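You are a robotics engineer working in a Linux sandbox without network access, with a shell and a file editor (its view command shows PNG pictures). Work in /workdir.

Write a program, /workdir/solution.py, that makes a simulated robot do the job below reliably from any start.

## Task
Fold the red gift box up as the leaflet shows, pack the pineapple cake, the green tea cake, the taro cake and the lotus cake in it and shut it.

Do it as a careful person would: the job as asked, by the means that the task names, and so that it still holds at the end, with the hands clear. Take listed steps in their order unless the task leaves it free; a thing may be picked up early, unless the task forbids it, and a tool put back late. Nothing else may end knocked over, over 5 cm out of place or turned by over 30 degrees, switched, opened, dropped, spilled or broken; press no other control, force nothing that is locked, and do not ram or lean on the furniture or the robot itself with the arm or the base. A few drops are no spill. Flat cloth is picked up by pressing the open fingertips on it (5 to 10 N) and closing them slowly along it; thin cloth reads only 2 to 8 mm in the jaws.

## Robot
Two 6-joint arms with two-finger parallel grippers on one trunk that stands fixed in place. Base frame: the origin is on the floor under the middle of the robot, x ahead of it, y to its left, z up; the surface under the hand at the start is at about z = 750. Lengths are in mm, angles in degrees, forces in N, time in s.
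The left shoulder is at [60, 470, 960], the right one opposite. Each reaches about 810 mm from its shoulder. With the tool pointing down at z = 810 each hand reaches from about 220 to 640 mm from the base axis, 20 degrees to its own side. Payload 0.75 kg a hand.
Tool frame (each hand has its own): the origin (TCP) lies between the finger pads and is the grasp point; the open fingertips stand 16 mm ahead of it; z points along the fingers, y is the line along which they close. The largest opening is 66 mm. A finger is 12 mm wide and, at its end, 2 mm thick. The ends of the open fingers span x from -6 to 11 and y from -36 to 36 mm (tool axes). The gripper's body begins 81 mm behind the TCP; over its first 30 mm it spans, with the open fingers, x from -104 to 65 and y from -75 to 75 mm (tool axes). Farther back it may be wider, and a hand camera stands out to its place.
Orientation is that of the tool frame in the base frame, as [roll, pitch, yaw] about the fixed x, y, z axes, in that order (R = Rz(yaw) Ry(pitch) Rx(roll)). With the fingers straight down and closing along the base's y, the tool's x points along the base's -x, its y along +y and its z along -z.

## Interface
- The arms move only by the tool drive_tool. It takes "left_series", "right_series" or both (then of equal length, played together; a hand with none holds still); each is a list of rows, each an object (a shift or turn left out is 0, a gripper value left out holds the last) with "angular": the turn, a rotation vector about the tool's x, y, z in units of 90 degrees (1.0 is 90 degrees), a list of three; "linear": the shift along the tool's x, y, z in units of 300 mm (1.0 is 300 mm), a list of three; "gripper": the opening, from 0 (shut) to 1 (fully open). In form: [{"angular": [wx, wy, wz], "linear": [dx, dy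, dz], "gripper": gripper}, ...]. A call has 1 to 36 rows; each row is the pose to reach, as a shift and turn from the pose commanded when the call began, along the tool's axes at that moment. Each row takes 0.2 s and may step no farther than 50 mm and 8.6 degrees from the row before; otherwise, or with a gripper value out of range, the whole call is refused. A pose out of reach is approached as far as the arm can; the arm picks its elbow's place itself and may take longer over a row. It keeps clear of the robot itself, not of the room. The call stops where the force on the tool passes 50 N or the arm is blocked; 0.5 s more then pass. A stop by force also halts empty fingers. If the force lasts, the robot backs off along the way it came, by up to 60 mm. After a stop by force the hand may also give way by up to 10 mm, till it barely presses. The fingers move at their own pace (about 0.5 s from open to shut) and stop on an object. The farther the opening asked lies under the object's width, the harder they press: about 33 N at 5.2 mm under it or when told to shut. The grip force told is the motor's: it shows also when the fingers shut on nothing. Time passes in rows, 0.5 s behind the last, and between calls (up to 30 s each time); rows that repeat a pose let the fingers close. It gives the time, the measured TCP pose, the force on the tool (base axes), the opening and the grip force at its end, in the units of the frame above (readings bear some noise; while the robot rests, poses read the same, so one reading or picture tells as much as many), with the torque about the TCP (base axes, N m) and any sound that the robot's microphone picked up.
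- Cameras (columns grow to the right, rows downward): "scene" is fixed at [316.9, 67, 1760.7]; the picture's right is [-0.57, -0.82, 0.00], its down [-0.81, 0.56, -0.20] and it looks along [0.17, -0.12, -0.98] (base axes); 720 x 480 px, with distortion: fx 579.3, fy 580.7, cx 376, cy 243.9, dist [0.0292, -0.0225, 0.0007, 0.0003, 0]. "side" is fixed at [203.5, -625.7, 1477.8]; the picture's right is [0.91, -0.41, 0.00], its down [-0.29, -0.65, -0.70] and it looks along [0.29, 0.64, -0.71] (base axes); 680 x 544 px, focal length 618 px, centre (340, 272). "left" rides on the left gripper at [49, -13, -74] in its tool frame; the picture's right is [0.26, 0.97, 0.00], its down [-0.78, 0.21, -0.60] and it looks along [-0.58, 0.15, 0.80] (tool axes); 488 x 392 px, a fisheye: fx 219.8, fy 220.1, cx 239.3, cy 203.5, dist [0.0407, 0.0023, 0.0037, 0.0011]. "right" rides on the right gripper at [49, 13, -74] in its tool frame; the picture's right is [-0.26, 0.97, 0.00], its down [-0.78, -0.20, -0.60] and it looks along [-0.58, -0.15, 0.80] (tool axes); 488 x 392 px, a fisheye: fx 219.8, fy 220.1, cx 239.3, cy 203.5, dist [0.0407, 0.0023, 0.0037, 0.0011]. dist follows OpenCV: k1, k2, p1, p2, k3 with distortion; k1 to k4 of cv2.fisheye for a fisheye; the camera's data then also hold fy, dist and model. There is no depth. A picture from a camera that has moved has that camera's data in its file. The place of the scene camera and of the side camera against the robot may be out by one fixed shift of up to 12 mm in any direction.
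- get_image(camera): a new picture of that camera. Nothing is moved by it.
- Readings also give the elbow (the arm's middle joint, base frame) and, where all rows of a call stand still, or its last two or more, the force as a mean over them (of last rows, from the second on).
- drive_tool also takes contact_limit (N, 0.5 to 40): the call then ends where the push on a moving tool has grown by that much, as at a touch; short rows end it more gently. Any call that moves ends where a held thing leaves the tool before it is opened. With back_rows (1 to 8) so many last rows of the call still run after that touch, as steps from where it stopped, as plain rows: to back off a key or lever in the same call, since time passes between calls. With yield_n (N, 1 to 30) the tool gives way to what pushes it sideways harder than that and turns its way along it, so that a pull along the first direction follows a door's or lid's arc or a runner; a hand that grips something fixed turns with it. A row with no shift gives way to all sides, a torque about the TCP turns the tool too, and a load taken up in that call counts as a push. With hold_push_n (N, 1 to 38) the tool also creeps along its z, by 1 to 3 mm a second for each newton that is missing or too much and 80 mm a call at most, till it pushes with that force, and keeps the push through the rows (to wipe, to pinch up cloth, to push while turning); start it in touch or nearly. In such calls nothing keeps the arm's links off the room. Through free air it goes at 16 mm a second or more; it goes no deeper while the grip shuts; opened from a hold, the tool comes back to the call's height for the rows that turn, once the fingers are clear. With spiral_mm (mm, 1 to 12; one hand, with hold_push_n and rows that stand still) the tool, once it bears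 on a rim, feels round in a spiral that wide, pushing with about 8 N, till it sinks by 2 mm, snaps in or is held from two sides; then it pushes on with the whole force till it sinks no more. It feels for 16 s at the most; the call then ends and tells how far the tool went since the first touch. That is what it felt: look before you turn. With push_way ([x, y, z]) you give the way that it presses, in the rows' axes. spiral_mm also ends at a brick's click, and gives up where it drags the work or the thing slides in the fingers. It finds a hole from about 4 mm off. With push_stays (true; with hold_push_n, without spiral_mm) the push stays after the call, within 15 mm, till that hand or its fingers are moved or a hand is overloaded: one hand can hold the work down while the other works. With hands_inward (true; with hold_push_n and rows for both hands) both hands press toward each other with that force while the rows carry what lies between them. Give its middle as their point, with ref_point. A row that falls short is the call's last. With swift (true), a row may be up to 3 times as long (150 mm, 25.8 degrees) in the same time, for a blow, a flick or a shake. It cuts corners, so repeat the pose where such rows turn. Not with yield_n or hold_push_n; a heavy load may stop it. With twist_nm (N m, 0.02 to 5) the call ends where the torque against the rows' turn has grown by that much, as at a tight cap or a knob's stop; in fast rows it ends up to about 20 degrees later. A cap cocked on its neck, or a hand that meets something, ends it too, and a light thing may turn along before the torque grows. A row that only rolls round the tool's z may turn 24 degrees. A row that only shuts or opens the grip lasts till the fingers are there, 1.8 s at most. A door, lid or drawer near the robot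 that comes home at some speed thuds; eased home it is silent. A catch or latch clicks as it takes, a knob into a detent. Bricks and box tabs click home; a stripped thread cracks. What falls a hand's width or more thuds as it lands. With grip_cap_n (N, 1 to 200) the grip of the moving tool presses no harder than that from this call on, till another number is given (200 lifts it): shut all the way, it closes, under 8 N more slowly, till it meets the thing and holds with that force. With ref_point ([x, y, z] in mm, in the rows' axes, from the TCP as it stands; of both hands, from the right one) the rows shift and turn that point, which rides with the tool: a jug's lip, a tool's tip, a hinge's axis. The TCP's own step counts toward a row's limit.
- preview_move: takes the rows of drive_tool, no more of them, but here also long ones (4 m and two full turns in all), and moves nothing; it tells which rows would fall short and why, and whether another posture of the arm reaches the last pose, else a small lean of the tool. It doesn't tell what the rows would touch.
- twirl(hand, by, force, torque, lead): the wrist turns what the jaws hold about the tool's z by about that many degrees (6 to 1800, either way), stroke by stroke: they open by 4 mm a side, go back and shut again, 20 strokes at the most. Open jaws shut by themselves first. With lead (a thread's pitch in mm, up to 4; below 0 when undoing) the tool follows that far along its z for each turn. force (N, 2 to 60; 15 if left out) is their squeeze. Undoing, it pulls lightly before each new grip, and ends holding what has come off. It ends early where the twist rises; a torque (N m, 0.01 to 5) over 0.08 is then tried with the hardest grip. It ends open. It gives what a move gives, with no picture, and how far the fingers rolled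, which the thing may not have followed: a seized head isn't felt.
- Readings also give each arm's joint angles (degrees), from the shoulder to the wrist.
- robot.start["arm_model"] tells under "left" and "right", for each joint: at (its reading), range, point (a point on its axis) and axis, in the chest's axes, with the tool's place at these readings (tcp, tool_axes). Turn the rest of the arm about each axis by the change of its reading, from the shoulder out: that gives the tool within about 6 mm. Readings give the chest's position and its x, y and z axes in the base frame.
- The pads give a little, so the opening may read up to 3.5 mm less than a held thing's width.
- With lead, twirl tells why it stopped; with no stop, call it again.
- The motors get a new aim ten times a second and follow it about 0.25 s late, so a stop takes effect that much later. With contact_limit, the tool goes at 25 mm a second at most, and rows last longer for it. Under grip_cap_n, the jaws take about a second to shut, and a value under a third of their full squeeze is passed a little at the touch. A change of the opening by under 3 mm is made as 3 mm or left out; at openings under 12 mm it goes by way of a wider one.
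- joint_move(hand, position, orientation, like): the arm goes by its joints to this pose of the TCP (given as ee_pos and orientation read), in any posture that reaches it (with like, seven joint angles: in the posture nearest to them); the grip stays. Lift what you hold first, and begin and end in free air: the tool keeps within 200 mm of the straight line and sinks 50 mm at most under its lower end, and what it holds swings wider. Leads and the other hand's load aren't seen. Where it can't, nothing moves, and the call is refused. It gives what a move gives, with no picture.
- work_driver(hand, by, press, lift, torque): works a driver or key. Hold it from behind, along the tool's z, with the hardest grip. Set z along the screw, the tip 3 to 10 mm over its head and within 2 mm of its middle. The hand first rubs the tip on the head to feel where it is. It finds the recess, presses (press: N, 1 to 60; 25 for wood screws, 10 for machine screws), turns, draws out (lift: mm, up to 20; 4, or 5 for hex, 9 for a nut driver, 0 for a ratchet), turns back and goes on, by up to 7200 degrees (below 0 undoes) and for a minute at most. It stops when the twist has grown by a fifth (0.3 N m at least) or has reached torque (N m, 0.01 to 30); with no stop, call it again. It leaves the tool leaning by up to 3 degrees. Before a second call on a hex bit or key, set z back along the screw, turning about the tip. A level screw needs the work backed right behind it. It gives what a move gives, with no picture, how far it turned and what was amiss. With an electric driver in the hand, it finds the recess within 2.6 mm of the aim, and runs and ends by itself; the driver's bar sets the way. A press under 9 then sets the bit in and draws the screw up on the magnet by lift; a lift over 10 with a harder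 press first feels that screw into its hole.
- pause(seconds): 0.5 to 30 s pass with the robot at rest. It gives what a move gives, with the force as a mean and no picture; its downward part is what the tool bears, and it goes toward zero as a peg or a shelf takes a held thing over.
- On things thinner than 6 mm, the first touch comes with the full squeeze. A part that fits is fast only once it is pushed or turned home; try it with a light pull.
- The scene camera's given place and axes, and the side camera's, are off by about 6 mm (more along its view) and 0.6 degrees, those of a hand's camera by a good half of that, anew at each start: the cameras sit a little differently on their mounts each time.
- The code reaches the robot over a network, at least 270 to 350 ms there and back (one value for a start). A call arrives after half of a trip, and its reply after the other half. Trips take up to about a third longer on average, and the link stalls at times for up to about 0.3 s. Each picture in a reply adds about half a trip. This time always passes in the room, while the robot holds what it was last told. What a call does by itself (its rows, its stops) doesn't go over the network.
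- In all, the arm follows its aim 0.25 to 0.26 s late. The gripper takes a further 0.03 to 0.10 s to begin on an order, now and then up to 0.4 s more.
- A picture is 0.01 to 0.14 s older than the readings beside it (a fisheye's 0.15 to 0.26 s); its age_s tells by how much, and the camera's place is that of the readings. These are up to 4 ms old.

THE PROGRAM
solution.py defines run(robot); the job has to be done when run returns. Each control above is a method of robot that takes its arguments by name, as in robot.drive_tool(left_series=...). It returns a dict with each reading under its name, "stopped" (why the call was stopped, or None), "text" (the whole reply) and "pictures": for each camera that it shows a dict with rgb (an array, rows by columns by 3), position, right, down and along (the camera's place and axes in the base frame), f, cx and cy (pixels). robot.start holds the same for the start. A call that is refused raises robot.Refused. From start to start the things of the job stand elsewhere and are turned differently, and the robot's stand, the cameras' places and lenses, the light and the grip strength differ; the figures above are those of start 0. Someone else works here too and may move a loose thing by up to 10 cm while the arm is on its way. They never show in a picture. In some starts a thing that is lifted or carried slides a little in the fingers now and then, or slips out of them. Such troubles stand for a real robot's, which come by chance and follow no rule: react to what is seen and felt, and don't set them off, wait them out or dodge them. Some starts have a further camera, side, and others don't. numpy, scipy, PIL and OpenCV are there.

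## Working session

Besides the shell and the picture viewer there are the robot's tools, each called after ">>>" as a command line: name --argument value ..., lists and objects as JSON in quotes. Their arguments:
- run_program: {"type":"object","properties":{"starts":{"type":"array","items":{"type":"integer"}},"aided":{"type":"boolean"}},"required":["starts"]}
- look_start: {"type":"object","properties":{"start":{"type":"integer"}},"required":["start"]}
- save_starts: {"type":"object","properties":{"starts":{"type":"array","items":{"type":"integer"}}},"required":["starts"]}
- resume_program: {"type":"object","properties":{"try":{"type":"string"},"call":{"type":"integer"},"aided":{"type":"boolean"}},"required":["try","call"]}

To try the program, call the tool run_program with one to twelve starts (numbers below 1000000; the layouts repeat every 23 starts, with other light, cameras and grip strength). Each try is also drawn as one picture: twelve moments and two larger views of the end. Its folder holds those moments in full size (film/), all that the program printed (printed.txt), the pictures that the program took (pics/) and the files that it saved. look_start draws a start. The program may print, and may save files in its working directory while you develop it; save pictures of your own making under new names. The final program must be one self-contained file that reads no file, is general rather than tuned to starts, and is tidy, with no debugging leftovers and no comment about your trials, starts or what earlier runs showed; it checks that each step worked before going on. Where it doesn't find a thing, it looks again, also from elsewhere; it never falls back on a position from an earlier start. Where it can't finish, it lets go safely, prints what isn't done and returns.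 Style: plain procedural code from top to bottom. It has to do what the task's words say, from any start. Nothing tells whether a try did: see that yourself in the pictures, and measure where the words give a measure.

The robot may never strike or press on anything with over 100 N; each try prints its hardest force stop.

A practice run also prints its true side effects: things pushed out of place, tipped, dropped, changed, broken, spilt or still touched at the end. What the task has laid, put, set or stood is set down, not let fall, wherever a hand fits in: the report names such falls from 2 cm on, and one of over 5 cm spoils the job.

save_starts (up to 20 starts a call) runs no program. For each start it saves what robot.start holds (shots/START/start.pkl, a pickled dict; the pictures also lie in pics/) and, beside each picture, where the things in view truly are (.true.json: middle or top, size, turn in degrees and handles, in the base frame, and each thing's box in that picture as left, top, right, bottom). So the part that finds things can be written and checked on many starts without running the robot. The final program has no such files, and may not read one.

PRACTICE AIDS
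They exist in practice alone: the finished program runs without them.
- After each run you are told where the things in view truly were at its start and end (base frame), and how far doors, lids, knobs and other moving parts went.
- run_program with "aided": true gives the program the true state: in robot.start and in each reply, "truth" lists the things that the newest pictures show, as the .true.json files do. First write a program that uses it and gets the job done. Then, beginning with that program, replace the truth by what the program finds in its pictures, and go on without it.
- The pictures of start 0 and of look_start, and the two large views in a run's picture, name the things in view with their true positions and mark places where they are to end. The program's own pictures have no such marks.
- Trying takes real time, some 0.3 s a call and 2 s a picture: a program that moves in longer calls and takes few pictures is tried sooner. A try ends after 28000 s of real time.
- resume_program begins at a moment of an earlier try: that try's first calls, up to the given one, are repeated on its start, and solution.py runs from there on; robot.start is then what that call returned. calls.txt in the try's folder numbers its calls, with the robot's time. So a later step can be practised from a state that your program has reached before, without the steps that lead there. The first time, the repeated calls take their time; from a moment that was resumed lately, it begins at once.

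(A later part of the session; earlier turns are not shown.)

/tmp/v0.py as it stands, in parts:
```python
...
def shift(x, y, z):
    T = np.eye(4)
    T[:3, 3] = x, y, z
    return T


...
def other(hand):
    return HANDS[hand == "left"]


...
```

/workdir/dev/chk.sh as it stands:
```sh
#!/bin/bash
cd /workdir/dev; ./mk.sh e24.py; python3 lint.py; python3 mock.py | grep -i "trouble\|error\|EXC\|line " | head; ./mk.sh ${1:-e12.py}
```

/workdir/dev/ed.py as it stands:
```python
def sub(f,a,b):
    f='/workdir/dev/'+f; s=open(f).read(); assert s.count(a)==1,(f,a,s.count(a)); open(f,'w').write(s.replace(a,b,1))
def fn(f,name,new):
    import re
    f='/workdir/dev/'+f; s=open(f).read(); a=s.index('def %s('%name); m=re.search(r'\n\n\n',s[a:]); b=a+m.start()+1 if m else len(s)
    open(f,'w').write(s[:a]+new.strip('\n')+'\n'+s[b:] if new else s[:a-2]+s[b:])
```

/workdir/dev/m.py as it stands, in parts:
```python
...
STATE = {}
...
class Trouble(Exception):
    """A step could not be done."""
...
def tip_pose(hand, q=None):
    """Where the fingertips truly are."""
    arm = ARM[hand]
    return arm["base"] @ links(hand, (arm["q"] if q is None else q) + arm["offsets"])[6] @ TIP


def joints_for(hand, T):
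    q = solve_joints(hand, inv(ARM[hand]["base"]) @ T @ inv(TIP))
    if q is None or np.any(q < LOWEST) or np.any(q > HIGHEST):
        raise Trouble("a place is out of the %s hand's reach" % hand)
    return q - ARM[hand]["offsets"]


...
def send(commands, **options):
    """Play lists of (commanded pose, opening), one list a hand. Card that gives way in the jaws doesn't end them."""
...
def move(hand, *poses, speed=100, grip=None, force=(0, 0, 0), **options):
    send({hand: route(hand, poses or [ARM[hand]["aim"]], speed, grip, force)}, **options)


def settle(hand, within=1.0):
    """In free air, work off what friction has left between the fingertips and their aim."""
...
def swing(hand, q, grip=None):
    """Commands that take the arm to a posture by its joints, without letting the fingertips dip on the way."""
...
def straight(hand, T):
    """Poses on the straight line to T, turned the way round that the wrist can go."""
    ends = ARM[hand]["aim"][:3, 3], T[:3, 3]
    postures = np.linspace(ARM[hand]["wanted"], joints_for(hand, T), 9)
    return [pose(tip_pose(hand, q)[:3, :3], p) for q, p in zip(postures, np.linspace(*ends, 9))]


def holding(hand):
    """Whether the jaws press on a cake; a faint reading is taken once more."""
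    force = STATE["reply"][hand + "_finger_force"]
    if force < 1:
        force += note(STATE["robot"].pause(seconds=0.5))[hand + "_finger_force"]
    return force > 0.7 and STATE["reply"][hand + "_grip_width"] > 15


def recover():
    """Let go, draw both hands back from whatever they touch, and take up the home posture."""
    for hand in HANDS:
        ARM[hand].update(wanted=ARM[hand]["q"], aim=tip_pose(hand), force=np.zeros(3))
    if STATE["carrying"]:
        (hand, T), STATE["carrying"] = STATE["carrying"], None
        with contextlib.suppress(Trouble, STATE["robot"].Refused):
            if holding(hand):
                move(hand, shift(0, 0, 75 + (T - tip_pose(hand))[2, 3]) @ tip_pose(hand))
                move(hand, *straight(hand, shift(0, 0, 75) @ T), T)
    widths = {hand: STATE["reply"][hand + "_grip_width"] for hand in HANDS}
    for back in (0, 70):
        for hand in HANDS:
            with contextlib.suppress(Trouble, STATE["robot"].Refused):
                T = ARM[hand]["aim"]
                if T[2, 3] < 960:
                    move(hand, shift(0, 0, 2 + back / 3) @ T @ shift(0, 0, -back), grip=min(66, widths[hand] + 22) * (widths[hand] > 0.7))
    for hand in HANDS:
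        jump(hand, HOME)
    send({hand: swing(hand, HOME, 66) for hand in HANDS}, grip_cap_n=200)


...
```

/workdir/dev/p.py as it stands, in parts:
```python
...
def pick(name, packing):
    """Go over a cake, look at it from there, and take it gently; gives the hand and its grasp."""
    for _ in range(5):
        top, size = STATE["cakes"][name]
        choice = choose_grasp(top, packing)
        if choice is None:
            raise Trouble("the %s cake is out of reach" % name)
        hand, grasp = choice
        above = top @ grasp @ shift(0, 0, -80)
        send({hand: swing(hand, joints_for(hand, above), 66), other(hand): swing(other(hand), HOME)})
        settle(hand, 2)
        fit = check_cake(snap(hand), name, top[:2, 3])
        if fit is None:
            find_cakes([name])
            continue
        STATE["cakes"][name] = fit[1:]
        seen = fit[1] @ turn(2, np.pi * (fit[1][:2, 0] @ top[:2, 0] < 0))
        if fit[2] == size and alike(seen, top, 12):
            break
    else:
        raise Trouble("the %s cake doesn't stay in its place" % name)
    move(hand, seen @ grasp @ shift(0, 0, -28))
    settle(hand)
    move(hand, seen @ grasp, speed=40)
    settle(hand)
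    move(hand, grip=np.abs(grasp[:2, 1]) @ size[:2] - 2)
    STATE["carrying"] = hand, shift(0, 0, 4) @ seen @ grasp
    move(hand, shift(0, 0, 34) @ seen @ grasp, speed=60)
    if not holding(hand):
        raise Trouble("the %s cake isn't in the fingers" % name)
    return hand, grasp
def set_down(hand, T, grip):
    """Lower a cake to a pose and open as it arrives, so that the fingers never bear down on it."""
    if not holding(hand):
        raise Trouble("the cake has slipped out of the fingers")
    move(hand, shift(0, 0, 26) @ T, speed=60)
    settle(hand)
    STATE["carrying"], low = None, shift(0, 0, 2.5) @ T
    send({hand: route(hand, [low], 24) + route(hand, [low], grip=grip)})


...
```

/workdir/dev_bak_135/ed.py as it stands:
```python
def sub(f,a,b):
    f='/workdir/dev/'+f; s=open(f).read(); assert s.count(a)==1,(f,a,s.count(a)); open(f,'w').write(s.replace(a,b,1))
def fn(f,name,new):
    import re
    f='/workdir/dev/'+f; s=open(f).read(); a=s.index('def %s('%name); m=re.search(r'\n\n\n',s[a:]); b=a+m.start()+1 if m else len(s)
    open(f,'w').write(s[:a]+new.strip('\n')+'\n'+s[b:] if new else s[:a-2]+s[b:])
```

```bash
cd /workdir/dev; diff p_v2.py p.py | head -40; grep -n "grip_cap_n" *.py | grep -v "^e\|^p_\|^an" | cut -c1-170; cat t.py
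```

```text
157c157
<     move(hand, grip=0, grip_cap_n=1.5)
---
>     move(hand, grip=np.abs(grasp[:2, 1]) @ size[:2] - 2)
160c160
<     if abs(STATE["reply"][hand + "_grip_width"] - np.abs(grasp[:2, 1]) @ size[:2]) > 8:
---
>     if not holding(hand):
166a167,168
>     if not holding(hand):
>         raise Trouble("the cake has slipped out of the fingers")
173,174c175,176
< def in_the_way(xy, margin=0):
<     """Whether a cake there would be met by the blank on its way, or by the hands at work."""
---
> def clearance(xy):
>     """How far a cake there keeps from the blank on its way, and from the hands as they work at its sides."""
176c178,179
<     return min(np.linalg.norm(np.linspace(start, goal, 12) - xy, axis=1) - np.linspace(265, 290, 12)) < margin
---
>     from_blank = np.linalg.norm(np.linspace(start, goal, 12) - xy, axis=1) - np.linspace(265, 290, 12)
>     return min(*from_blank, np.hypot(xy[0] + 20 - folding_place()[0, 3], abs(xy[1]) - 318) - 65)
184,186c187,192
<     spots = [np.array([x, SIDE[hand] * y]) for x in range(340, 521, 30) for y in range(300, 581, 35)]
<     spots = [xy for xy in spots if not in_the_way(xy, 30) and on_table(xy, 60) and all(np.linalg.norm(xy - p) > 105 for p in others)]
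<     for xy in sorted(spots, key=lambda xy: xy[0] + abs(xy[1])):
---
>     spots = []
>     for xy in map(np.array, itertools.product(range(320, 581, 20), SIDE[hand] * np.arange(260, 581, 20))):
>         room = min(clearance(xy), *(np.linalg.norm(xy - p) - 75 for p in others), 30)
>         if room > 8 and on_table(xy, 60):
>             spots.append((abs(xy[0] - 345) + abs(xy[1]) - 10 * room, xy))
>     for _, xy in sorted(spots, key=FIRST):
218c224
<     move(hand, over, near @ over, grip_cap_n=200)
---
>     move(hand, over, near @ over)
m.py:198:    send({hand: swing(hand, HOME, 66) for hand in HANDS}, grip_cap_n=200)
s.py:309:            tip_side(hand, n, grasp, 13, pull, grip=grip, grip_cap_n=squeeze)
s.py:318:    move(hand, grip=0, grip_cap_n=16)
s.py:421:    move(hand, ARM[hand]["aim"] @ shift(0, 0, -65), grip_cap_n=200)
s_v1.py:249:    move(hand, ARM[hand]["aim"] @ shift(0, 0, -65), grip_cap_n=200)
s_v2.py:232:            move(hand, force=-6 * UP, grip_cap_n=squeeze); where(hand); where(presser); peek('p',('scene',presser))
s_v2.py:240:    move(hand, grip=0, grip_cap_n=16)
s_v2.py:306:    move(hand, ARM[hand]["aim"] @ shift(0, 0, -65), grip_cap_n=200)
s_v3.py:309:            tip_side(hand, n, grasp, angle, pull, grip_cap_n=squeeze)
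s_v3.py:317:    move(hand, grip=0, grip_cap_n=16)
s_v3.py:400:    move(hand, ARM[hand]["aim"] @ shift(0, 0, -65), grip_cap_n=200)
s_y3.py:259:    move(hand, ARM[hand]["aim"] @ shift(0, 0, -65), grip_cap_n=200)


# ---------------------------------------------------------------- placing the hands

UP, AHEAD = np.array([0, 0, 1.0]), np.array([1.0, 0, 0])


def axes(z, x):
    z = unit(z)
    y = unit(np.cross(z, x))
    return np.c_[np.cross(y, z), y, z]


def tool(p, z, x):
    return STATE["box"] @ pose(axes(z, x), p)


HAND_CORNERS = np.array([(x, s * y, z) for s in (1, -1) for x, y, z in
                         ((-30, 75, -97), (22, 75, -97), (-107, 22, -108), (-107, 22, -152), (63, 26, -85), (0, 36, 0))])


def reachable(hand, T):
    """Whether the arm gets there, with the hand clear of the robot's own platform."""
    corners = apply(T, HAND_CORNERS)
    if np.any((corners[:, 0] < 224) & (corners[:, 2] < 860)):
        return False
    try:
        return joints_for(hand, T)[4] > np.radians(15)
    except Trouble:
        return False


def leaning(hand, p, least=20, trail=(0, 0, 0)):
    """A fingertip pose at p with the hand leaning to its own side, as little as the reach allows, and toward trail."""
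    for tilt in range(least, 56, 5):
        for ahead in (0, 0.2, 0.4):
            T = pose(axes(np.subtract([ahead, -SIDE[hand] * np.tan(np.radians(tilt)), -1], trail), -AHEAD), p)
            if T[2, 2] < -0.67 and reachable(hand, shift(8, -8 * SIDE[hand], -5) @ T) and reachable(hand, shift(0, 0, 40) @ T):
                return T
    return None


def watching(hand):
    """A posture beside the box from which the hand's camera sees all of it."""
    middle = STATE["box"][:3, 3]
    eye = np.array([middle[0] - 30, middle[1] + 230 * SIDE[hand], middle[2] + 270])
    view = axes(middle + [0, 0, 30] - eye, -SIDE[hand] * AHEAD)
    return joints_for(hand, pose(view, eye) @ turn(0, np.radians(-12)) @ inv(ARM[hand]["mount"]))


def stand_aside():
    rows = {hand: swing(hand, watching(hand), 66) for hand in HANDS}
    send({hand: rows[hand] + rows[hand][-1:] for hand in HANDS})
    for hand in HANDS:
        if ARM[hand]["guessed"]:
            jump(hand, watching(hand))


def look(*groups):
    """Stand aside, take a picture with every camera, and bring the model of the box up to date."""
    if not attempt(stand_aside):
        stand_aside()
    STATE["pics"] = [snap(name) for name in HANDS + tuple(STATE["fixed"])]
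    return update_box(STATE["pics"], groups)


def find_table(pics):
    """Map how far each place lies inside the table's edge."""
    z = STATE["box"][2, 3]
    pale = sum(from_above(pic, np.float32(redness(pic)[1].min(2) > 0.6), z, 5.0) for pic in pics)
    plan = cv2.morphologyEx(np.uint8(pale > 1.5), cv2.MORPH_OPEN, np.ones((7, 7)))
    hull = cv2.fillConvexPoly(np.zeros_like(plan), cv2.convexHull(cv2.findNonZero(plan)), 1)
    STATE["table"] = 5.0 * cv2.distanceTransform(hull, cv2.DIST_L2, 5)


def on_table(p, margin):
    return STATE["table"][np.clip(p[0] / 5, 0, 179).astype(int), np.clip(p[1] / 5 + 150, 0, 299).astype(int)] >= margin


def folding_place():
    """Where the box stands while its sides are folded: between the arms, with its lid toward the robot."""
    return level(max(407, STATE["bench"][0, 3]), 0, STATE["box"][2, 3], np.pi / 2)


MIDDLE = shift(0, 42, 0)


def drag_blank(goal):
    """Drag the flat blank toward a pose, with the fingertips of both hands pressed on it."""
    spots = [(u, v) for v, wide in ((-80, 110), (-30, 180), (30, 180), (80, 110), (130, 70), (175, 100), (235, 50))
             for u in np.linspace(-wide, wide, 1 + wide // 20)]
    start = STATE["box"] @ MIDDLE
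    way = untwist(inv(start) @ goal @ MIDDLE)
    for share in (1, 0.7, 0.5, 0.35, 0.2):
        path = [start @ twist(way * share * t) @ inv(MIDDLE) for t in np.linspace(0, 1, 7)]
        tracks = [np.array([apply(T, [u, v, CARD + 1]) for T in path]) for u, v in spots]
        tracks = [P for P in tracks if all(295 < p[0] < max(goal[0, 3] + 160, start[0, 3] + 60) and on_table(p, 20) for p in P)]
        usable = [[P for P in tracks if all(leaning(hand, p) is not None for p in P)] for hand in HANDS]
        pairs = [(np.min(P[:, 1] - Q[:, 1]), P, Q) for P in usable[0] for Q in usable[1]]
        apart, *pair = max(pairs, key=lambda pair: pair[0], default=[0])
        if apart > 170:
            break
    else:
        raise Trouble("the flat box can't be reached with both hands")
    poses = {hand: [leaning(hand, p) for p in P] for hand, P in zip(HANDS, pair)}
    send({hand: swing(hand, joints_for(hand, shift(0, 0, 40) @ poses[hand][0]), 0) for hand in HANDS})
    send({hand: route(hand, poses[hand][:1], 50) + route(hand, poses[hand][:1], force=-8 * UP) for hand in HANDS})
    send({hand: [(command_for(hand, blend(A, B, t), 2 * unit(B[:3, 3] - A[:3, 3]) - 8 * UP), 0)
                 for A, B in zip(poses[hand], poses[hand][1:]) for t in (0.33, 0.67, 1)] for hand in HANDS}, contact_limit=30)
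    send({hand: route(hand, [poses[hand][-1]]) + route(hand, [shift(0, 0, 40) @ poses[hand][-1]]) for hand in HANDS})
    STATE["box"] = path[-1]


def make_pushes():
    """Strokes of a fingertip against the blank's edge: its track, and the shift and turn of the blank's middle.

    Places are complex numbers in the blank's own axes; each stroke has nine steps."""
    half = [(0 - 96j, 1j), (45 - 107j, 1j), (95 - 104j, 1j), (152 - 51j, 1j), (183 - 49j, 1j), (152 + 51j, -1j), (183 + 49j, -1j),
            (0 + 258j, -1j), (38 + 258j, -1j), (135 - 72j, -1), (135 + 72j, -1), (200 - 33j, -1), (200, -1), (200 + 33j, -1),
            (120 + 171j, -1), (72 + 223j, -1)]
    pushes = []
    for point, inward in half + [(-np.conj(point), -np.conj(inward)) for point, inward in half]:
        for slant, length in itertools.product((-0.12, 0.01, 0.12), (20, 35, 55, 80, 110, 150)):
            lever, way = point - 42j - 4 * inward, inward * np.exp(1j * slant)
            spin = (np.conj(lever) * way).imag / 135 ** 2
            turns = np.exp(1j * spin * np.linspace(0, length, 9) / abs(way + 1j * spin * lever))
            shifts = way * (turns - 1) / (1j * spin)
            pushes.append([shifts + turns * lever - 9 * inward * (np.arange(9) == 0), shifts, turns])
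    return np.transpose(pushes, (1, 0, 2))


PUSHES = make_pushes()
CORNERS = np.array([complex(u, v - 42) for outline in OUTLINES.values() for u, v in outline if np.hypot(u, v - 42) > 165])


def rate_pushes(place, facing, goal, farthest):
    """For each stroke from a pose of the blank: how far from the goal it ends, its hand, its track and its end."""
    track, middle, turns = place + facing * PUSHES[0], place + facing * PUSHES[1], facing * PUSHES[2]
    aim = np.clip(middle[:, -1].real, STATE["nearest"], goal[0, 3]) + 1j * goal[1, 3]
    miss = np.hypot(np.abs(middle[:, -1] - aim), 200 * np.angle(turns[:, -1] / complex(*goal[:2, 0])))
    miss += 2 * np.maximum(0, STATE["nearest"] - middle[:, -1].real)
    free = on_table((track.real, track.imag), 15) & (track.real > 292) & (track.real < farthest + 150)
    free &= on_table((middle.real, middle.imag), np.linspace(15, 45, 9)) & (middle.real < farthest + 20)
    for top, _ in STATE["cakes"].values():
        cake = (complex(*top[:2, 3]) - middle[:, 2::2]) / turns[:, 2::2]
        free[:, 2::2] &= np.abs(cake[..., None] - CORNERS).min(2) > 45
        free &= np.abs(track - complex(*top[:2, 3])) > 60
    ease = []
    for hand in HANDS:
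        ray = track - complex(60, 470 * SIDE[hand])
        outward = np.diff(np.abs(ray)) / np.abs(np.diff(ray))
        ease.append(np.minimum(0.6 - outward.max(1), (680 - np.abs(ray).max(1)) / 200))
    miss[~free.all(1) | (np.max(ease, 0) < 0)] = np.inf
    return miss, np.argmax(ease, 0), track, middle[:, -1], turns[:, -1]


def push_blank(goal):
    """Push the flat blank by its edge toward a pose, with the first of the few strokes that lead nearest.

    The fingertips trail behind the hand, so that they don't wedge against the table."""
    start, goal = STATE["box"] @ MIDDLE, goal @ MIDDLE
    farthest = max(start[0, 3], goal[0, 3] + 25)
    miss, hands, tracks, places, facings = rate_pushes(complex(*start[:2, 3]), complex(*start[:2, 0]), goal, farthest)
    plans = beam = [(miss[i], i, places[i], facings[i]) for i in np.argsort(miss)[:max(1, np.isfinite(miss).sum())]]
    for toll in (14, 24, 32):
        longer = []
        for _, first, *end in beam:
            further, _, _, *ends = rate_pushes(*end, goal, farthest)
            longer += [(further[i] + toll, first, ends[0][i], ends[1][i]) for i in np.argsort(further)[:6]]
        beam = sorted(longer, key=FIRST)[:100]
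        plans = plans + beam
    strokes = list(dict.fromkeys(plan[1] for plan in sorted(plans, key=lambda plan: plan[0] + 0.1 * miss[plan[1]])))
    for best, trail in itertools.product(strokes[:12], (0.4, 0.2, 0)):
        hand = HANDS[hands[best]]
        points = np.array([(p.real, p.imag, start[2, 3]) for p in tracks[best]])
        way = unit(points[-1] - points[0])
        poses = [leaning(hand, p, 0, trail * way) for p in points]
        if np.isfinite(miss[best]) and all(T is not None for T in poses):
            break
    else:
        raise Trouble("the flat box is out of reach")
    poses = [shift(0, 0, 5 * abs(T[2, 0]) - 1) @ T for T in poses]
    send({hand: swing(hand, joints_for(hand, shift(0, 0, 40) @ poses[0]), 0), other(hand): swing(other(hand), HOME)})
    move(hand, poses[0], speed=40, force=-1.5 * UP)
    move(hand, *poses, speed=25, force=1.5 * (way - UP), contact_limit=20)
    move(hand, shift(0, 0, 40) @ poses[-1])
    STATE["box"] = level(places[best].real, places[best].imag, start[2, 3], np.angle(facings[best])) @ inv(MIDDLE)
```

```bash
cd /workdir/dev; PYTHONPATH=. python3 - <<'E'
from ed import *
sub('p.py','''send({hand: swing(hand, joints_for(hand, above), 66), other(hand)''','''send({hand: swing(hand, joints_for(hand, above), 58), other(hand)''')
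sub('p.py','''    move(hand, seen @ grasp @ shift(0, 0, -28))
''','''    move(hand, seen @ grasp @ shift(0, 0, -28), grip=64)
''')
sub('p.py','''    move(hand, grip=np.abs(grasp[:2, 1]) @ size[:2] - 2)
    STATE["carrying"] = hand, shift(0, 0, 4) @ seen @ grasp
''','''    move(hand, grip=0, grip_cap_n=1.5)
    STATE["carrying"] = hand, np.abs(grasp[:2, 1]) @ size[:2], shift(0, 0, 4) @ seen @ grasp
''')
sub('p.py','''    if not holding(hand):
        raise Trouble("the %s''','''    if not holding():
        raise Trouble("the %s''')
sub('p.py','''    if not holding(hand):
        raise Trouble("the cake has slipped out of the fingers")
    move(hand, shift(0, 0, 26) @ T, speed=60)
    settle(hand)
''','''    move(hand, shift(0, 0, 26) @ T, speed=60)
    settle(hand)
    if not holding():
        raise Trouble("the cake has slipped out of the fingers")
''')
sub('p.py','''    move(hand, over, near @ over)
''','''    move(hand, over, near @ over, grip_cap_n=200)
''')
fn('m.py','holding','''def holding():
    """Whether the cake that was taken up still keeps the jaws apart."""
    hand, width, _ = STATE["carrying"]
    return abs(STATE["reply"][hand + "_grip_width"] - width) < 8
''')
sub('m.py','''        (hand, T), STATE["carrying"] = STATE["carrying"], None
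        with contextlib.suppress(Trouble, STATE["robot"].Refused):
            if holding(hand):
                move(hand, shift(0, 0, 75 + (T - tip_pose(hand))[2, 3]) @ tip_pose(hand))
                move(hand, *straight(hand, shift(0, 0, 75) @ T), T)
''','''        hand, _, T = STATE["carrying"]
        with contextlib.suppress(Trouble, STATE["robot"].Refused):
            move(hand, shift(0, 0, 75 + (T - tip_pose(hand))[2, 3]) @ tip_pose(hand))
            move(hand, *straight(hand, shift(0, 0, 75) @ T))
            if holding():
                move(hand, T)
        STATE["carrying"] = None
''')
sub('m.py','"""Let go, draw both','"""Put a held cake back, let go, draw both')
E
./chk.sh && echo built
```

```text
undefined set() unused set()
built
```

>>> run_program --starts '[1063,1064,1065,1066,1067,1068,1069,1070,1071,1072,1073,1074]'

```text
start 1063: the program ran to its end; ended at 1226 s after 572 calls; force stops 0; side effects: none; picture: runs/194_start1063/film.png
truly, at the start (base frame, mm): red gift box middle [327.0, 13.0, 754.0], turned -96.0 degrees; pineapple cake middle [473.0, 276.0, 763.0], turned 3.0 degrees; red gift box inside top [331.0, 13.0, 755.0], turned -96.0 degrees; green tea cake middle [386.0, 324.0, 763.0], turned -165.0 degrees; taro cake middle [287.0, -253.0, 763.0], turned 47.0 degrees; lotus cake middle [537.0, -143.0, 763.0], turned 50.0 degrees; red gift box right outer wall middle [316.0, -101.0, 754.0], turned to -0.0 degrees (shut 90.0, open 0.0); red gift box right wall top middle [313.0, -131.0, 754.0], turned to 0.0 degrees (shut 90.0, open 0.0); red gift box right back ear middle [395.0, -102.0, 754.0], turned to 0.0 degrees (shut 90.0, open 0.0); red gift box right inner wall middle [310.0, -160.0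, 754.0], turned to 0.0 degrees (shut 90.0, open 0.0); red gift box left wall top middle [341.0, 157.0, 754.0], turned to 0.0 degrees (shut 90.0, open 0.0); red gift box left outer wall middle [338.0, 128.0, 754.0], turned to -0.0 degrees (shut 90.0, open 0.0); red gift box left inner wall middle [344.0, 187.0, 754.0], turned to 0.0 degrees (shut 90.0, open 0.0); red gift box right front ear middle [237.0, -87.0, 754.0], turned to -0.0 degrees (shut 90.0, open 0.0); red gift box left front ear middle [259.0, 129.0, 754.0], turned to -0.0 degrees (shut 90.0, open 0.0); red gift box back wall middle [407.0, 5.0, 754.0], turned to -0.0 degrees (shut 90.0, open 0.0)
truly, at the end (base frame, mm): red gift box left wall top middle [418.0, -60.0, 807.0], turned to 93.1 degrees (shut 90.0, open 0.0); red gift box right wall top middle [420.0, 110.0, 807.0], turned to 93.4 degrees (shut 90.0, open 0.0); red gift box left outer wall middle [417.0, -63.0, 781.0], turned to 89.5 degrees (shut 90.0, open 0.0); red gift box left lid wing middle [417.0, -52.0, 785.0], turned to 88.8 degrees (shut 90.0, open 0.0); red gift box left inner wall middle [418.0, -56.0, 781.0], turned to 86.1 degrees (shut 90.0, open 0.0); red gift box right outer wall middle [420.0, 114.0, 781.0], turned to 89.5 degrees (shut 90.0, open 0.0); red gift box right lid wing middle [419.0, 103.0, 785.0], turned to 88.8 degrees (shut 90.0, open 0.0); red gift box right inner wall middle [420.0, 107.0, 780.0], turned to 85.8 degrees (shut 90.0, open 0.0); red gift box lid middle [418.0, 25.0, 805.0], turned to 91.5 degrees (shut 90.0, open 0.0); red gift box back wall middle [365.0, 26.0, 781.0], turned to 91.1 degrees (shut 90.0, open 0.0); red gift box front wall middle [473.0, 25.0, 780.0], turned to 89.4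 degrees (shut 90.0, open 0.0); leaflet middle [789.0, -43.0, 885.0], turned -87.0 degrees
truly, parts that move: red gift box right outer wall turns from 90 (shut) to 0 (open) degrees: -0 at the start, -0.5 to 90.6 on the way, 89.5 at the end; red gift box right wall top turns from 90 (shut) to 0 (open) degrees: 0 at the start, -5.5 to 94.9 on the way, 93.4 at the end; red gift box right back ear turns from 90 (shut) to 0 (open) degrees: 0 at the start, -35.2 to 164.5 on the way, 89.5 at the end; red gift box right inner wall turns from 90 (shut) to 0 (open) degrees: 0 at the start, -0.5 to 128.2 on the way, 85.8 at the end; red gift box left wall top turns from 90 (shut) to 0 (open) degrees: 0 at the start, -2.7 to 94.7 on the way, 93.1 at the end; red gift box left outer wall turns from 90 (shut) to 0 (open) degrees: -0 at the start, -0.4 to 90.5 on the way, 89.5 at the end; red gift box left inner wall turns from 90 (shut) to 0 (open) degrees: 0 at the start, -0.2 to 114.7 on the way, 86.1 at the end; red gift box right front ear turns from 90 (shut) to 0 (open) degrees: -0 at the start, -51.7 to 153 on the way, 89.5 at the end

start 1064: the program ran to its end; ended at 752 s after 406 calls; force stops 0; side effects: none; picture: runs/194_start1064/film.png
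truly, at the start (base frame, mm): red gift box middle [400.0, -163.0, 755.0], turned -56.0 degrees; pineapple cake middle [513.0, 206.0, 764.0], turned 11.0 degrees; red gift box inside top [403.0, -161.0, 756.0], turned -56.0 degrees; green tea cake middle [588.0, 127.0, 764.0], turned -1.0 degrees; taro cake middle [369.0, -386.0, 764.0], turned -53.0 degrees; lotus cake middle [606.0, -351.0, 764.0], turned 29.0 degrees; red gift box right front ear middle [395.0, -297.0, 755.0], turned to -0.0 degrees (shut 90.0, open 0.0); red gift box right outer wall middle [464.0, -258.0, 755.0], turned to -0.0 degrees (shut 90.0, open 0.0); red gift box right wall top middle [481.0, -283.0, 755.0], turned to 0.0 degrees (shut 90.0, open 0.0); red gift box front wall middle [333.0, -208.0, 755.0], turned to 0.0 degrees (shut 90.0, open 0.0); red gift box right inner wall middle [497.0, -307.0, 755.0], turned to 0.0 degrees (shut 90.0, open 0.0); red gift box left inner wall middle [302.0, -19.0, 755.0], turned to 0.0 degrees (shut 90.0, open 0.0); red gift box left wall top middle [318.0, -43.0, 755.0], turned to 0.0 degrees (shut 90.0, open 0.0); red gift box left back ear middle [404.0, -29.0, 755.0], turned to 0.0 degrees (shut 90.0, open 0.0); red gift box left outer wall middle [335.0, -68.0, 755.0], turned to -0.0 degrees (shut 90.0, open 0.0); red gift box left lid wing middle [479.0, 6.0, 755.0], turned to 0.0 degrees (shut 90.0, open 0.0)
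truly, at the end (base frame, mm): red gift box middle [287.0, -54.0, 755.0], turned -26.0 degrees; pineapple cake middle [336.0, 400.0, 764.0], turned 10.0 degrees; red gift box inside top [289.0, -50.0, 757.0], turned -26.0 degrees; green tea cake middle [475.0, 340.0, 764.0], turned 29.0 degrees; taro cake middle [340.0, -415.0, 764.0], turned -53.0 degrees; lotus cake middle [606.0, -351.0, 764.0], turned 29.0 degrees; red gift box right front ear middle [350.0, -173.0, 755.0], turned to 0.0 degrees (shut 90.0, open 0.0); red gift box tuck flap middle [390.0, 157.0, 755.0], turned to -0.1 degrees (shut 90.0, open 0.0); red gift box right inner wall middle [444.0, -130.0, 755.0], turned to 0.0 degrees (shut 90.0, open 0.0); red gift box right wall top middle [417.0, -117.0, 755.0], turned to -0.0 degrees (shut 90.0, open 0.0); red gift box right outer wall middle [391.0, -104.0, 755.0], turned to -0.0 degrees (shut 90.0, open 0.0); red gift box left lid wing middle [271.0, 133.0, 755.0], turned to 0.1 degrees (shut 90.0, open 0.0); red gift box lid middle [357.0, 89.0, 755.0], turned to 0.0 degrees (shut 90.0, open 0.0)
truly, parts that move: red gift box right front ear turns from 90 (shut) to 0 (open) degrees: -0 at the start, -0 to -0 on the way, 0 at the end; red gift box right outer wall turns from 90 (shut) to 0 (open) degrees: -0 at the start, -0 to -0 on the way, -0 at the end; red gift box right wall top turns from 90 (shut) to 0 (open) degrees: 0 at the start, 0 to 0 on the way, -0 at the end; red gift box front wall turns from 90 (shut) to 0 (open) degrees: 0 at the start, 0 to 0 on the way, 0 at the end; red gift box right inner wall turns from 90 (shut) to 0 (open) degrees: 0 at the start, 0 to 0 on the way, 0 at the end; red gift box left inner wall turns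 from 90 (shut) to 0 (open) degrees: 0 at the start, 0 to 0 on the way, 0 at the end; red gift box left wall top turns from 90 (shut) to 0 (open) degrees: 0 at the start, 0 to 0 on the way, -0 at the end; red gift box left back ear turns from 90 (shut) to 0 (open) degrees: 0 at the start, 0 to 0.2 on the way, 0 at the end

start 1065: the program ran to its end; ended at 1334 s after 652 calls; force stops 0; side effects: none; picture: runs/194_start1065/film.png
truly, at the start (base frame, mm): red gift box middle [411.0, 58.0, 753.0], turned -169.0 degrees; pineapple cake middle [373.0, 391.0, 762.0], turned -165.0 degrees; red gift box inside top [411.0, 54.0, 754.0], turned -169.0 degrees; green tea cake middle [296.0, 235.0, 762.0], turned 136.0 degrees; taro cake middle [631.0, -230.0, 762.0], turned 41.0 degrees; lotus cake middle [378.0, -290.0, 762.0], turned -42.0 degrees; red gift box front wall middle [396.0, 137.0, 753.0], turned to 0.0 degrees (shut 90.0, open 0.0); red gift box left front ear middle [502.0, 156.0, 753.0], turned to -0.0 degrees (shut 90.0, open 0.0); red gift box right lid wing middle [346.0, -118.0, 753.0], turned to 0.0 degrees (shut 90.0, open 0.0); red gift box right back ear middle [319.0, -40.0, 753.0], turned to 0.0 degrees (shut 90.0, open 0.0); red gift box lid middle [440.0, -99.0, 753.0], turned to -0.0 degrees (shut 90.0, open 0.0); red gift box back wall middle [425.0, -21.0, 753.0], turned to -0.0 degrees (shut 90.0, open 0.0); red gift box right front ear middle [289.0, 116.0, 753.0], turned to -0.0 degrees (shut 90.0, open 0.0); red gift box tuck flap middle [454.0, -173.0, 753.0], turned to -0.0 degrees (shut 90.0, open 0.0); red gift box right outer wall middle [297.0, 37.0, 753.0], turned to -0.0 degrees (shut 90.0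, open 0.0); red gift box right wall top middle [268.0, 31.0, 753.0], turned to -0.0 degrees (shut 90.0, open 0.0)
truly, at the end (base frame, mm): red gift box right wall top middle [408.0, 115.0, 805.0], turned to 93.1 degrees (shut 90.0, open 0.0); red gift box left wall top middle [422.0, -55.0, 805.0], turned to 93.3 degrees (shut 90.0, open 0.0); red gift box right outer wall middle [408.0, 119.0, 779.0], turned to 89.5 degrees (shut 90.0, open 0.0); red gift box right lid wing middle [408.0, 107.0, 784.0], turned to 88.8 degrees (shut 90.0, open 0.0); red gift box left outer wall middle [422.0, -58.0, 779.0], turned to 89.5 degrees (shut 90.0, open 0.0); red gift box right inner wall middle [408.0, 111.0, 779.0], turned to 86.2 degrees (shut 90.0, open 0.0); red gift box left lid wing middle [421.0, -47.0, 784.0], turned to 88.8 degrees (shut 90.0, open 0.0); red gift box left inner wall middle [421.0, -51.0, 779.0], turned to 85.9 degrees (shut 90.0, open 0.0); red gift box lid middle [414.0, 30.0, 803.0], turned to 91.5 degrees (shut 90.0, open 0.0); red gift box back wall middle [361.0, 26.0, 779.0], turned to 91.0 degrees (shut 90.0, open 0.0); red gift box front wall middle [469.0, 35.0, 779.0], turned to 89.3 degrees (shut 90.0, open 0.0)
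truly, parts that move: red gift box front wall turns from 90 (shut) to 0 (open) degrees: 0 at the start, 0 to 154.2 on the way, 89.3 at the end; red gift box left front ear turns from 90 (shut) to 0 (open) degrees: -0 at the start, -50.5 to 155.4 on the way, 89.5 at the end; red gift box right lid wing turns from 90 (shut) to 0 (open) degrees: 0 at the start, -2.6 to 94.1 on the way, 88.8 at the end; red gift box right back ear turns from 90 (shut) to 0 (open) degrees: 0 at the start, -37 to 162.1 on the way, 89.5 at the end; red gift box lid turns from 90 (shut) to 0 (open) degrees: -0 at the start, -91.3 to 91.5 on the way, 91.5 at the end; red gift box back wall turns from 90 (shut) to 0 (open) degrees: -0 at the start, -0 to 156.8 on the way, 91 at the end; red gift box right front ear turns from 90 (shut) to 0 (open) degrees: -0 at the start, -50.5 to 156 on the way, 89.5 at the end; red gift box tuck flap turns from 90 (shut) to 0 (open) degrees: -0 at the start, -1.5 to 113.3 on the way, 88 at the end

start 1066: the program ran to its end; ended at 1188 s after 586 calls; force stops 0; side effects: none; picture: runs/194_start1066/film.png
truly, at the start (base frame, mm): red gift box middle [376.0, -95.0, 750.0], turned -3.0 degrees; pineapple cake middle [340.0, 262.0, 760.0], turned 91.0 degrees; red gift box inside top [376.0, -91.0, 752.0], turned -3.0 degrees; green tea cake middle [547.0, 113.0, 760.0], turned 47.0 degrees; taro cake middle [385.0, -346.0, 760.0], turned -118.0 degrees; lotus cake middle [495.0, -254.0, 760.0], turned 103.0 degrees; red gift box lid middle [383.0, 64.0, 750.0], turned to -0.0 degrees (shut 90.0, open 0.0); red gift box left lid wing middle [287.0, 69.0, 750.0], turned to 0.0 degrees (shut 90.0, open 0.0); red gift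 box tuck flap middle [386.0, 139.0, 750.0], turned to -0.0 degrees (shut 90.0, open 0.0); red gift box back wall middle [380.0, -15.0, 750.0], turned to -0.0 degrees (shut 90.0, open 0.0); red gift box left back ear middle [271.0, -12.0, 750.0], turned to 0.0 degrees (shut 90.0, open 0.0); red gift box right lid wing middle [479.0, 61.0, 750.0], turned to 0.0 degrees (shut 90.0, open 0.0); red gift box front wall middle [373.0, -176.0, 750.0], turned to 0.0 degrees (shut 90.0, open 0.0); red gift box left front ear middle [264.0, -170.0, 750.0], turned to -0.0 degrees (shut 90.0, open 0.0); red gift box right back ear middle [488.0, -21.0, 750.0], turned to 0.0 degrees (shut 90.0, open 0.0); red gift box left outer wall middle [261.0, -90.0, 750.0], turned to -0.0 degrees (shut 90.0, open 0.0)
truly, at the end (base frame, mm): red gift box right wall top middle [429.0, 109.0, 803.0], turned to 92.9 degrees (shut 90.0, open 0.0); red gift box left wall top middle [431.0, -62.0, 803.0], turned to 93.5 degrees (shut 90.0, open 0.0); red gift box right outer wall middle [429.0, 112.0, 777.0], turned to 89.5 degrees (shut 90.0, open 0.0); red gift box right lid wing middle [429.0, 101.0, 782.0], turned to 88.8 degrees (shut 90.0, open 0.0); red gift box right inner wall middle [429.0, 105.0, 777.0], turned to 86.3 degrees (shut 90.0, open 0.0); red gift box left outer wall middle [431.0, -65.0, 777.0], turned to 89.5 degrees (shut 90.0, open 0.0); red gift box left lid wing middle [430.0, -54.0, 782.0], turned to 88.8 degrees (shut 90.0, open 0.0); red gift box left inner wall middle [430.0, -58.0, 777.0], turned to 85.7 degrees (shut 90.0, open 0.0); red gift box lid middle [429.0, 23.0, 801.0], turned to 91.5 degrees (shut 90.0, open 0.0); red gift box back wall middle [376.0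, 23.0, 777.0], turned to 91.0 degrees (shut 90.0, open 0.0); red gift box front wall middle [484.0, 24.0, 776.0], turned to 89.4 degrees (shut 90.0, open 0.0); leaflet middle [723.0, -156.0, 881.0], turned -107.0 degrees
truly, parts that move: red gift box lid turns from 90 (shut) to 0 (open) degrees: -0 at the start, -93.3 to 91.5 on the way, 91.5 at the end; red gift box left lid wing turns from 90 (shut) to 0 (open) degrees: 0 at the start, 0 to 97.9 on the way, 88.8 at the end; red gift box tuck flap turns from 90 (shut) to 0 (open) degrees: -0 at the start, -1.2 to 110.8 on the way, 88 at the end; red gift box back wall turns from 90 (shut) to 0 (open) degrees: -0 at the start, -0 to 157.7 on the way, 91 at the end; red gift box left back ear turns from 90 (shut) to 0 (open) degrees: 0 at the start, -35.5 to 161 on the way, 89.5 at the end; red gift box right lid wing turns from 90 (shut) to 0 (open) degrees: 0 at the start, 0 to 93.6 on the way, 88.8 at the end; red gift box front wall turns from 90 (shut) to 0 (open) degrees: 0 at the start, 0 to 153.9 on the way, 89.4 at the end; red gift box left front ear turns from 90 (shut) to 0 (open) degrees: -0 at the start, -49.5 to 152.2 on the way, 89.5 at the end

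start 1067: the program ran to its end; ended at 1322 s after 644 calls; force stops 0; side effects: none; picture: runs/194_start1067/film.png
truly, at the start (base frame, mm): red gift box middle [341.0, 117.0, 742.0], turned -70.0 degrees; pineapple cake middle [498.0, 359.0, 751.0], turned 29.0 degrees; red gift box inside top [345.0, 119.0, 743.0], turned -70.0 degrees; green tea cake middle [397.0, 380.0, 751.0], turned 122.0 degrees; taro cake middle [307.0, -188.0, 751.0], turned 107.0 degrees; lotus cake middle [450.0, -161.0, 751.0], turned 150.0 degrees; red gift box left lid wing middle [458.0, 263.0, 742.0], turned to 0.0 degrees (shut 90.0, open 0.0); red gift box right inner wall middle [401.0, -46.0, 742.0], turned to 0.0 degrees (shut 90.0, open 0.0); red gift box right wall top middle [391.0, -19.0, 742.0], turned to 0.0 degrees (shut 90.0, open 0.0); red gift box right front ear middle [304.0, -12.0, 742.0], turned to -0.0 degrees (shut 90.0, open 0.0); red gift box right outer wall middle [381.0, 9.0, 742.0], turned to -0.0 degrees (shut 90.0, open 0.0); red gift box left back ear middle [378.0, 246.0, 742.0], turned to 0.0 degrees (shut 90.0, open 0.0); red gift box lid middle [491.0, 172.0, 742.0], turned to -0.0 degrees (shut 90.0, open 0.0); red gift box tuck flap middle [561.0, 198.0, 742.0], turned to -0.0 degrees (shut 90.0, open 0.0); red gift box right back ear middle [453.0, 43.0, 742.0], turned to 0.0 degrees (shut 90.0, open 0.0); red gift box back wall middle [417.0, 145.0, 742.0], turned to -0.0 degrees (shut 90.0, open 0.0)
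truly, at the end (base frame, mm): red gift box right wall top middle [427.0, 111.0, 795.0], turned to 93.5 degrees (shut 90.0, open 0.0); red gift box left wall top middle [425.0, -60.0, 795.0], turned to 93.5 degrees (shut 90.0, open 0.0); red gift box right outer wall middle [428.0, 114.0, 768.0], turned to 89.5 degrees (shut 90.0, open 0.0); red gift box right lid wing middle [427.0, 103.0, 773.0], turned to 88.8 degrees (shut 90.0, open 0.0); red gift box left outer wall middle [425.0, -63.0, 768.0], turned to 89.5 degrees (shut 90.0, open 0.0); red gift box left lid wing middle [425.0, -52.0, 773.0], turned to 88.8 degrees (shut 90.0, open 0.0); red gift box right inner wall middle [427.0, 107.0, 768.0], turned to 85.8 degrees (shut 90.0, open 0.0); red gift box left inner wall middle [425.0, -56.0, 768.0], turned to 85.7 degrees (shut 90.0, open 0.0); red gift box lid middle [426.0, 25.0, 792.0], turned to 91.4 degrees (shut 90.0, open 0.0); red gift box back wall middle [373.0, 26.0, 768.0], turned to 91.1 degrees (shut 90.0, open 0.0); red gift box front wall middle [480.0, 25.0, 768.0], turned to 89.3 degrees (shut 90.0, open 0.0); leaflet middle [724.0, 224.0, 873.0], turned -74.0 degrees
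truly, parts that move: red gift box left lid wing turns from 90 (shut) to 0 (open) degrees: 0 at the start, -0.2 to 92 on the way, 88.8 at the end; red gift box right inner wall turns from 90 (shut) to 0 (open) degrees: 0 at the start, -0.2 to 130.3 on the way, 85.8 at the end; red gift box right wall top turns from 90 (shut) to 0 (open) degrees: 0 at the start, -2.5 to 95.1 on the way, 93.5 at the end; red gift box right front ear turns from 90 (shut) to 0 (open) degrees: -0 at the start, -68.2 to 156.1 on the way, 89.5 at the end; red gift box right outer wall turns from 90 (shut) to 0 (open) degrees: -0 at the start, -0 to 90.6 on the way, 89.5 at the end; red gift box left back ear turns from 90 (shut) to 0 (open) degrees: 0 at the start, -36 to 160.4 on the way, 89.5 at the end; red gift box lid turns from 90 (shut) to 0 (open) degrees: -0 at the start, -98.6 to 91.5 on the way, 91.4 at the end; red gift box tuck flap turns from 90 (shut) to 0 (open) degrees: -0 at the start, -1.1 to 113.7 on the way, 88.1 at the end

start 1068: the program ran to its end; ended at 1172 s after 564 calls; force stops 0; side effects: none; picture: runs/194_start1068/film.png
truly, at the start (base frame, mm): red gift box middle [355.0, -42.0, 751.0], turned -85.0 degrees; pineapple cake middle [434.0, 206.0, 761.0], turned -139.0 degrees; red gift box inside top [359.0, -42.0, 753.0], turned -85.0 degrees; green tea cake middle [305.0, 324.0, 761.0], turned 130.0 degrees; taro cake middle [466.0, -296.0, 761.0], turned -160.0 degrees; lotus cake middle [537.0, -450.0, 761.0], turned -170.0 degrees; red gift box left front ear middle [268.0, 59.0, 751.0], turned to -0.0 degrees (shut 90.0, open 0.0); red gift box right front ear middle [285.0, -157.0, 751.0], turned to -0.0 degrees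 (shut 90.0, open 0.0); red gift box left outer wall middle [346.0, 72.0, 751.0], turned to -0.0 degrees (shut 90.0, open 0.0); red gift box left wall top middle [344.0, 102.0, 751.0], turned to 0.0 degrees (shut 90.0, open 0.0); red gift box left inner wall middle [341.0, 131.0, 751.0], turned to 0.0 degrees (shut 90.0, open 0.0); red gift box right outer wall middle [364.0, -157.0, 751.0], turned to -0.0 degrees (shut 90.0, open 0.0); red gift box right wall top middle [367.0, -187.0, 751.0], turned to 0.0 degrees (shut 90.0, open 0.0); red gift box right inner wall middle [369.0, -216.0, 751.0], turned to 0.0 degrees (shut 90.0, open 0.0); red gift box front wall middle [275.0, -49.0, 751.0], turned to 0.0 degrees (shut 90.0, open 0.0); red gift box left back ear middle [426.0, 72.0, 751.0], turned to 0.0 degrees (shut 90.0, open 0.0)
truly, at the end (base frame, mm): red gift box right wall top middle [417.0, 109.0, 804.0], turned to 93.7 degrees (shut 90.0, open 0.0); red gift box left wall top middle [418.0, -61.0, 804.0], turned to 93.7 degrees (shut 90.0, open 0.0); red gift box right outer wall middle [417.0, 112.0, 778.0], turned to 89.5 degrees (shut 90.0, open 0.0); red gift box right lid wing middle [417.0, 101.0, 783.0], turned to 88.8 degrees (shut 90.0, open 0.0); red gift box right inner wall middle [417.0, 105.0, 778.0], turned to 85.5 degrees (shut 90.0, open 0.0); red gift box left outer wall middle [418.0, -65.0, 778.0], turned to 89.5 degrees (shut 90.0, open 0.0); red gift box left lid wing middle [417.0, -53.0, 783.0], turned to 88.8 degrees (shut 90.0, open 0.0); red gift box left inner wall middle [418.0, -57.0, 778.0], turned to 85.5 degrees (shut 90.0, open 0.0); red gift box lid middle [417.0, 24.0, 802.0], turned to 91.5 degrees (shut 90.0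, open 0.0); red gift box back wall middle [364.0, 24.0, 778.0], turned to 91.0 degrees (shut 90.0, open 0.0); red gift box front wall middle [472.0, 24.0, 778.0], turned to 89.3 degrees (shut 90.0, open 0.0); leaflet middle [819.0, -93.0, 883.0], turned -96.0 degrees
truly, parts that move: red gift box left front ear turns from 90 (shut) to 0 (open) degrees: -0 at the start, -69.4 to 154.4 on the way, 89.5 at the end; red gift box right front ear turns from 90 (shut) to 0 (open) degrees: -0 at the start, -69.4 to 154.2 on the way, 89.5 at the end; red gift box left outer wall turns from 90 (shut) to 0 (open) degrees: -0 at the start, -0 to 90.5 on the way, 89.5 at the end; red gift box left wall top turns from 90 (shut) to 0 (open) degrees: 0 at the start, -1.4 to 95.1 on the way, 93.7 at the end; red gift box left inner wall turns from 90 (shut) to 0 (open) degrees: 0 at the start, -0.6 to 126.6 on the way, 85.5 at the end; red gift box right outer wall turns from 90 (shut) to 0 (open) degrees: -0 at the start, -0.2 to 90.5 on the way, 89.5 at the end; red gift box right wall top turns from 90 (shut) to 0 (open) degrees: 0 at the start, -2.5 to 95.1 on the way, 93.7 at the end; red gift box right inner wall turns from 90 (shut) to 0 (open) degrees: 0 at the start, -0.1 to 122.2 on the way, 85.5 at the end

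start 1069: the program ran to its end; ended at 1552 s after 746 calls; force stops 0; side effects: none; picture: runs/194_start1069/film.png
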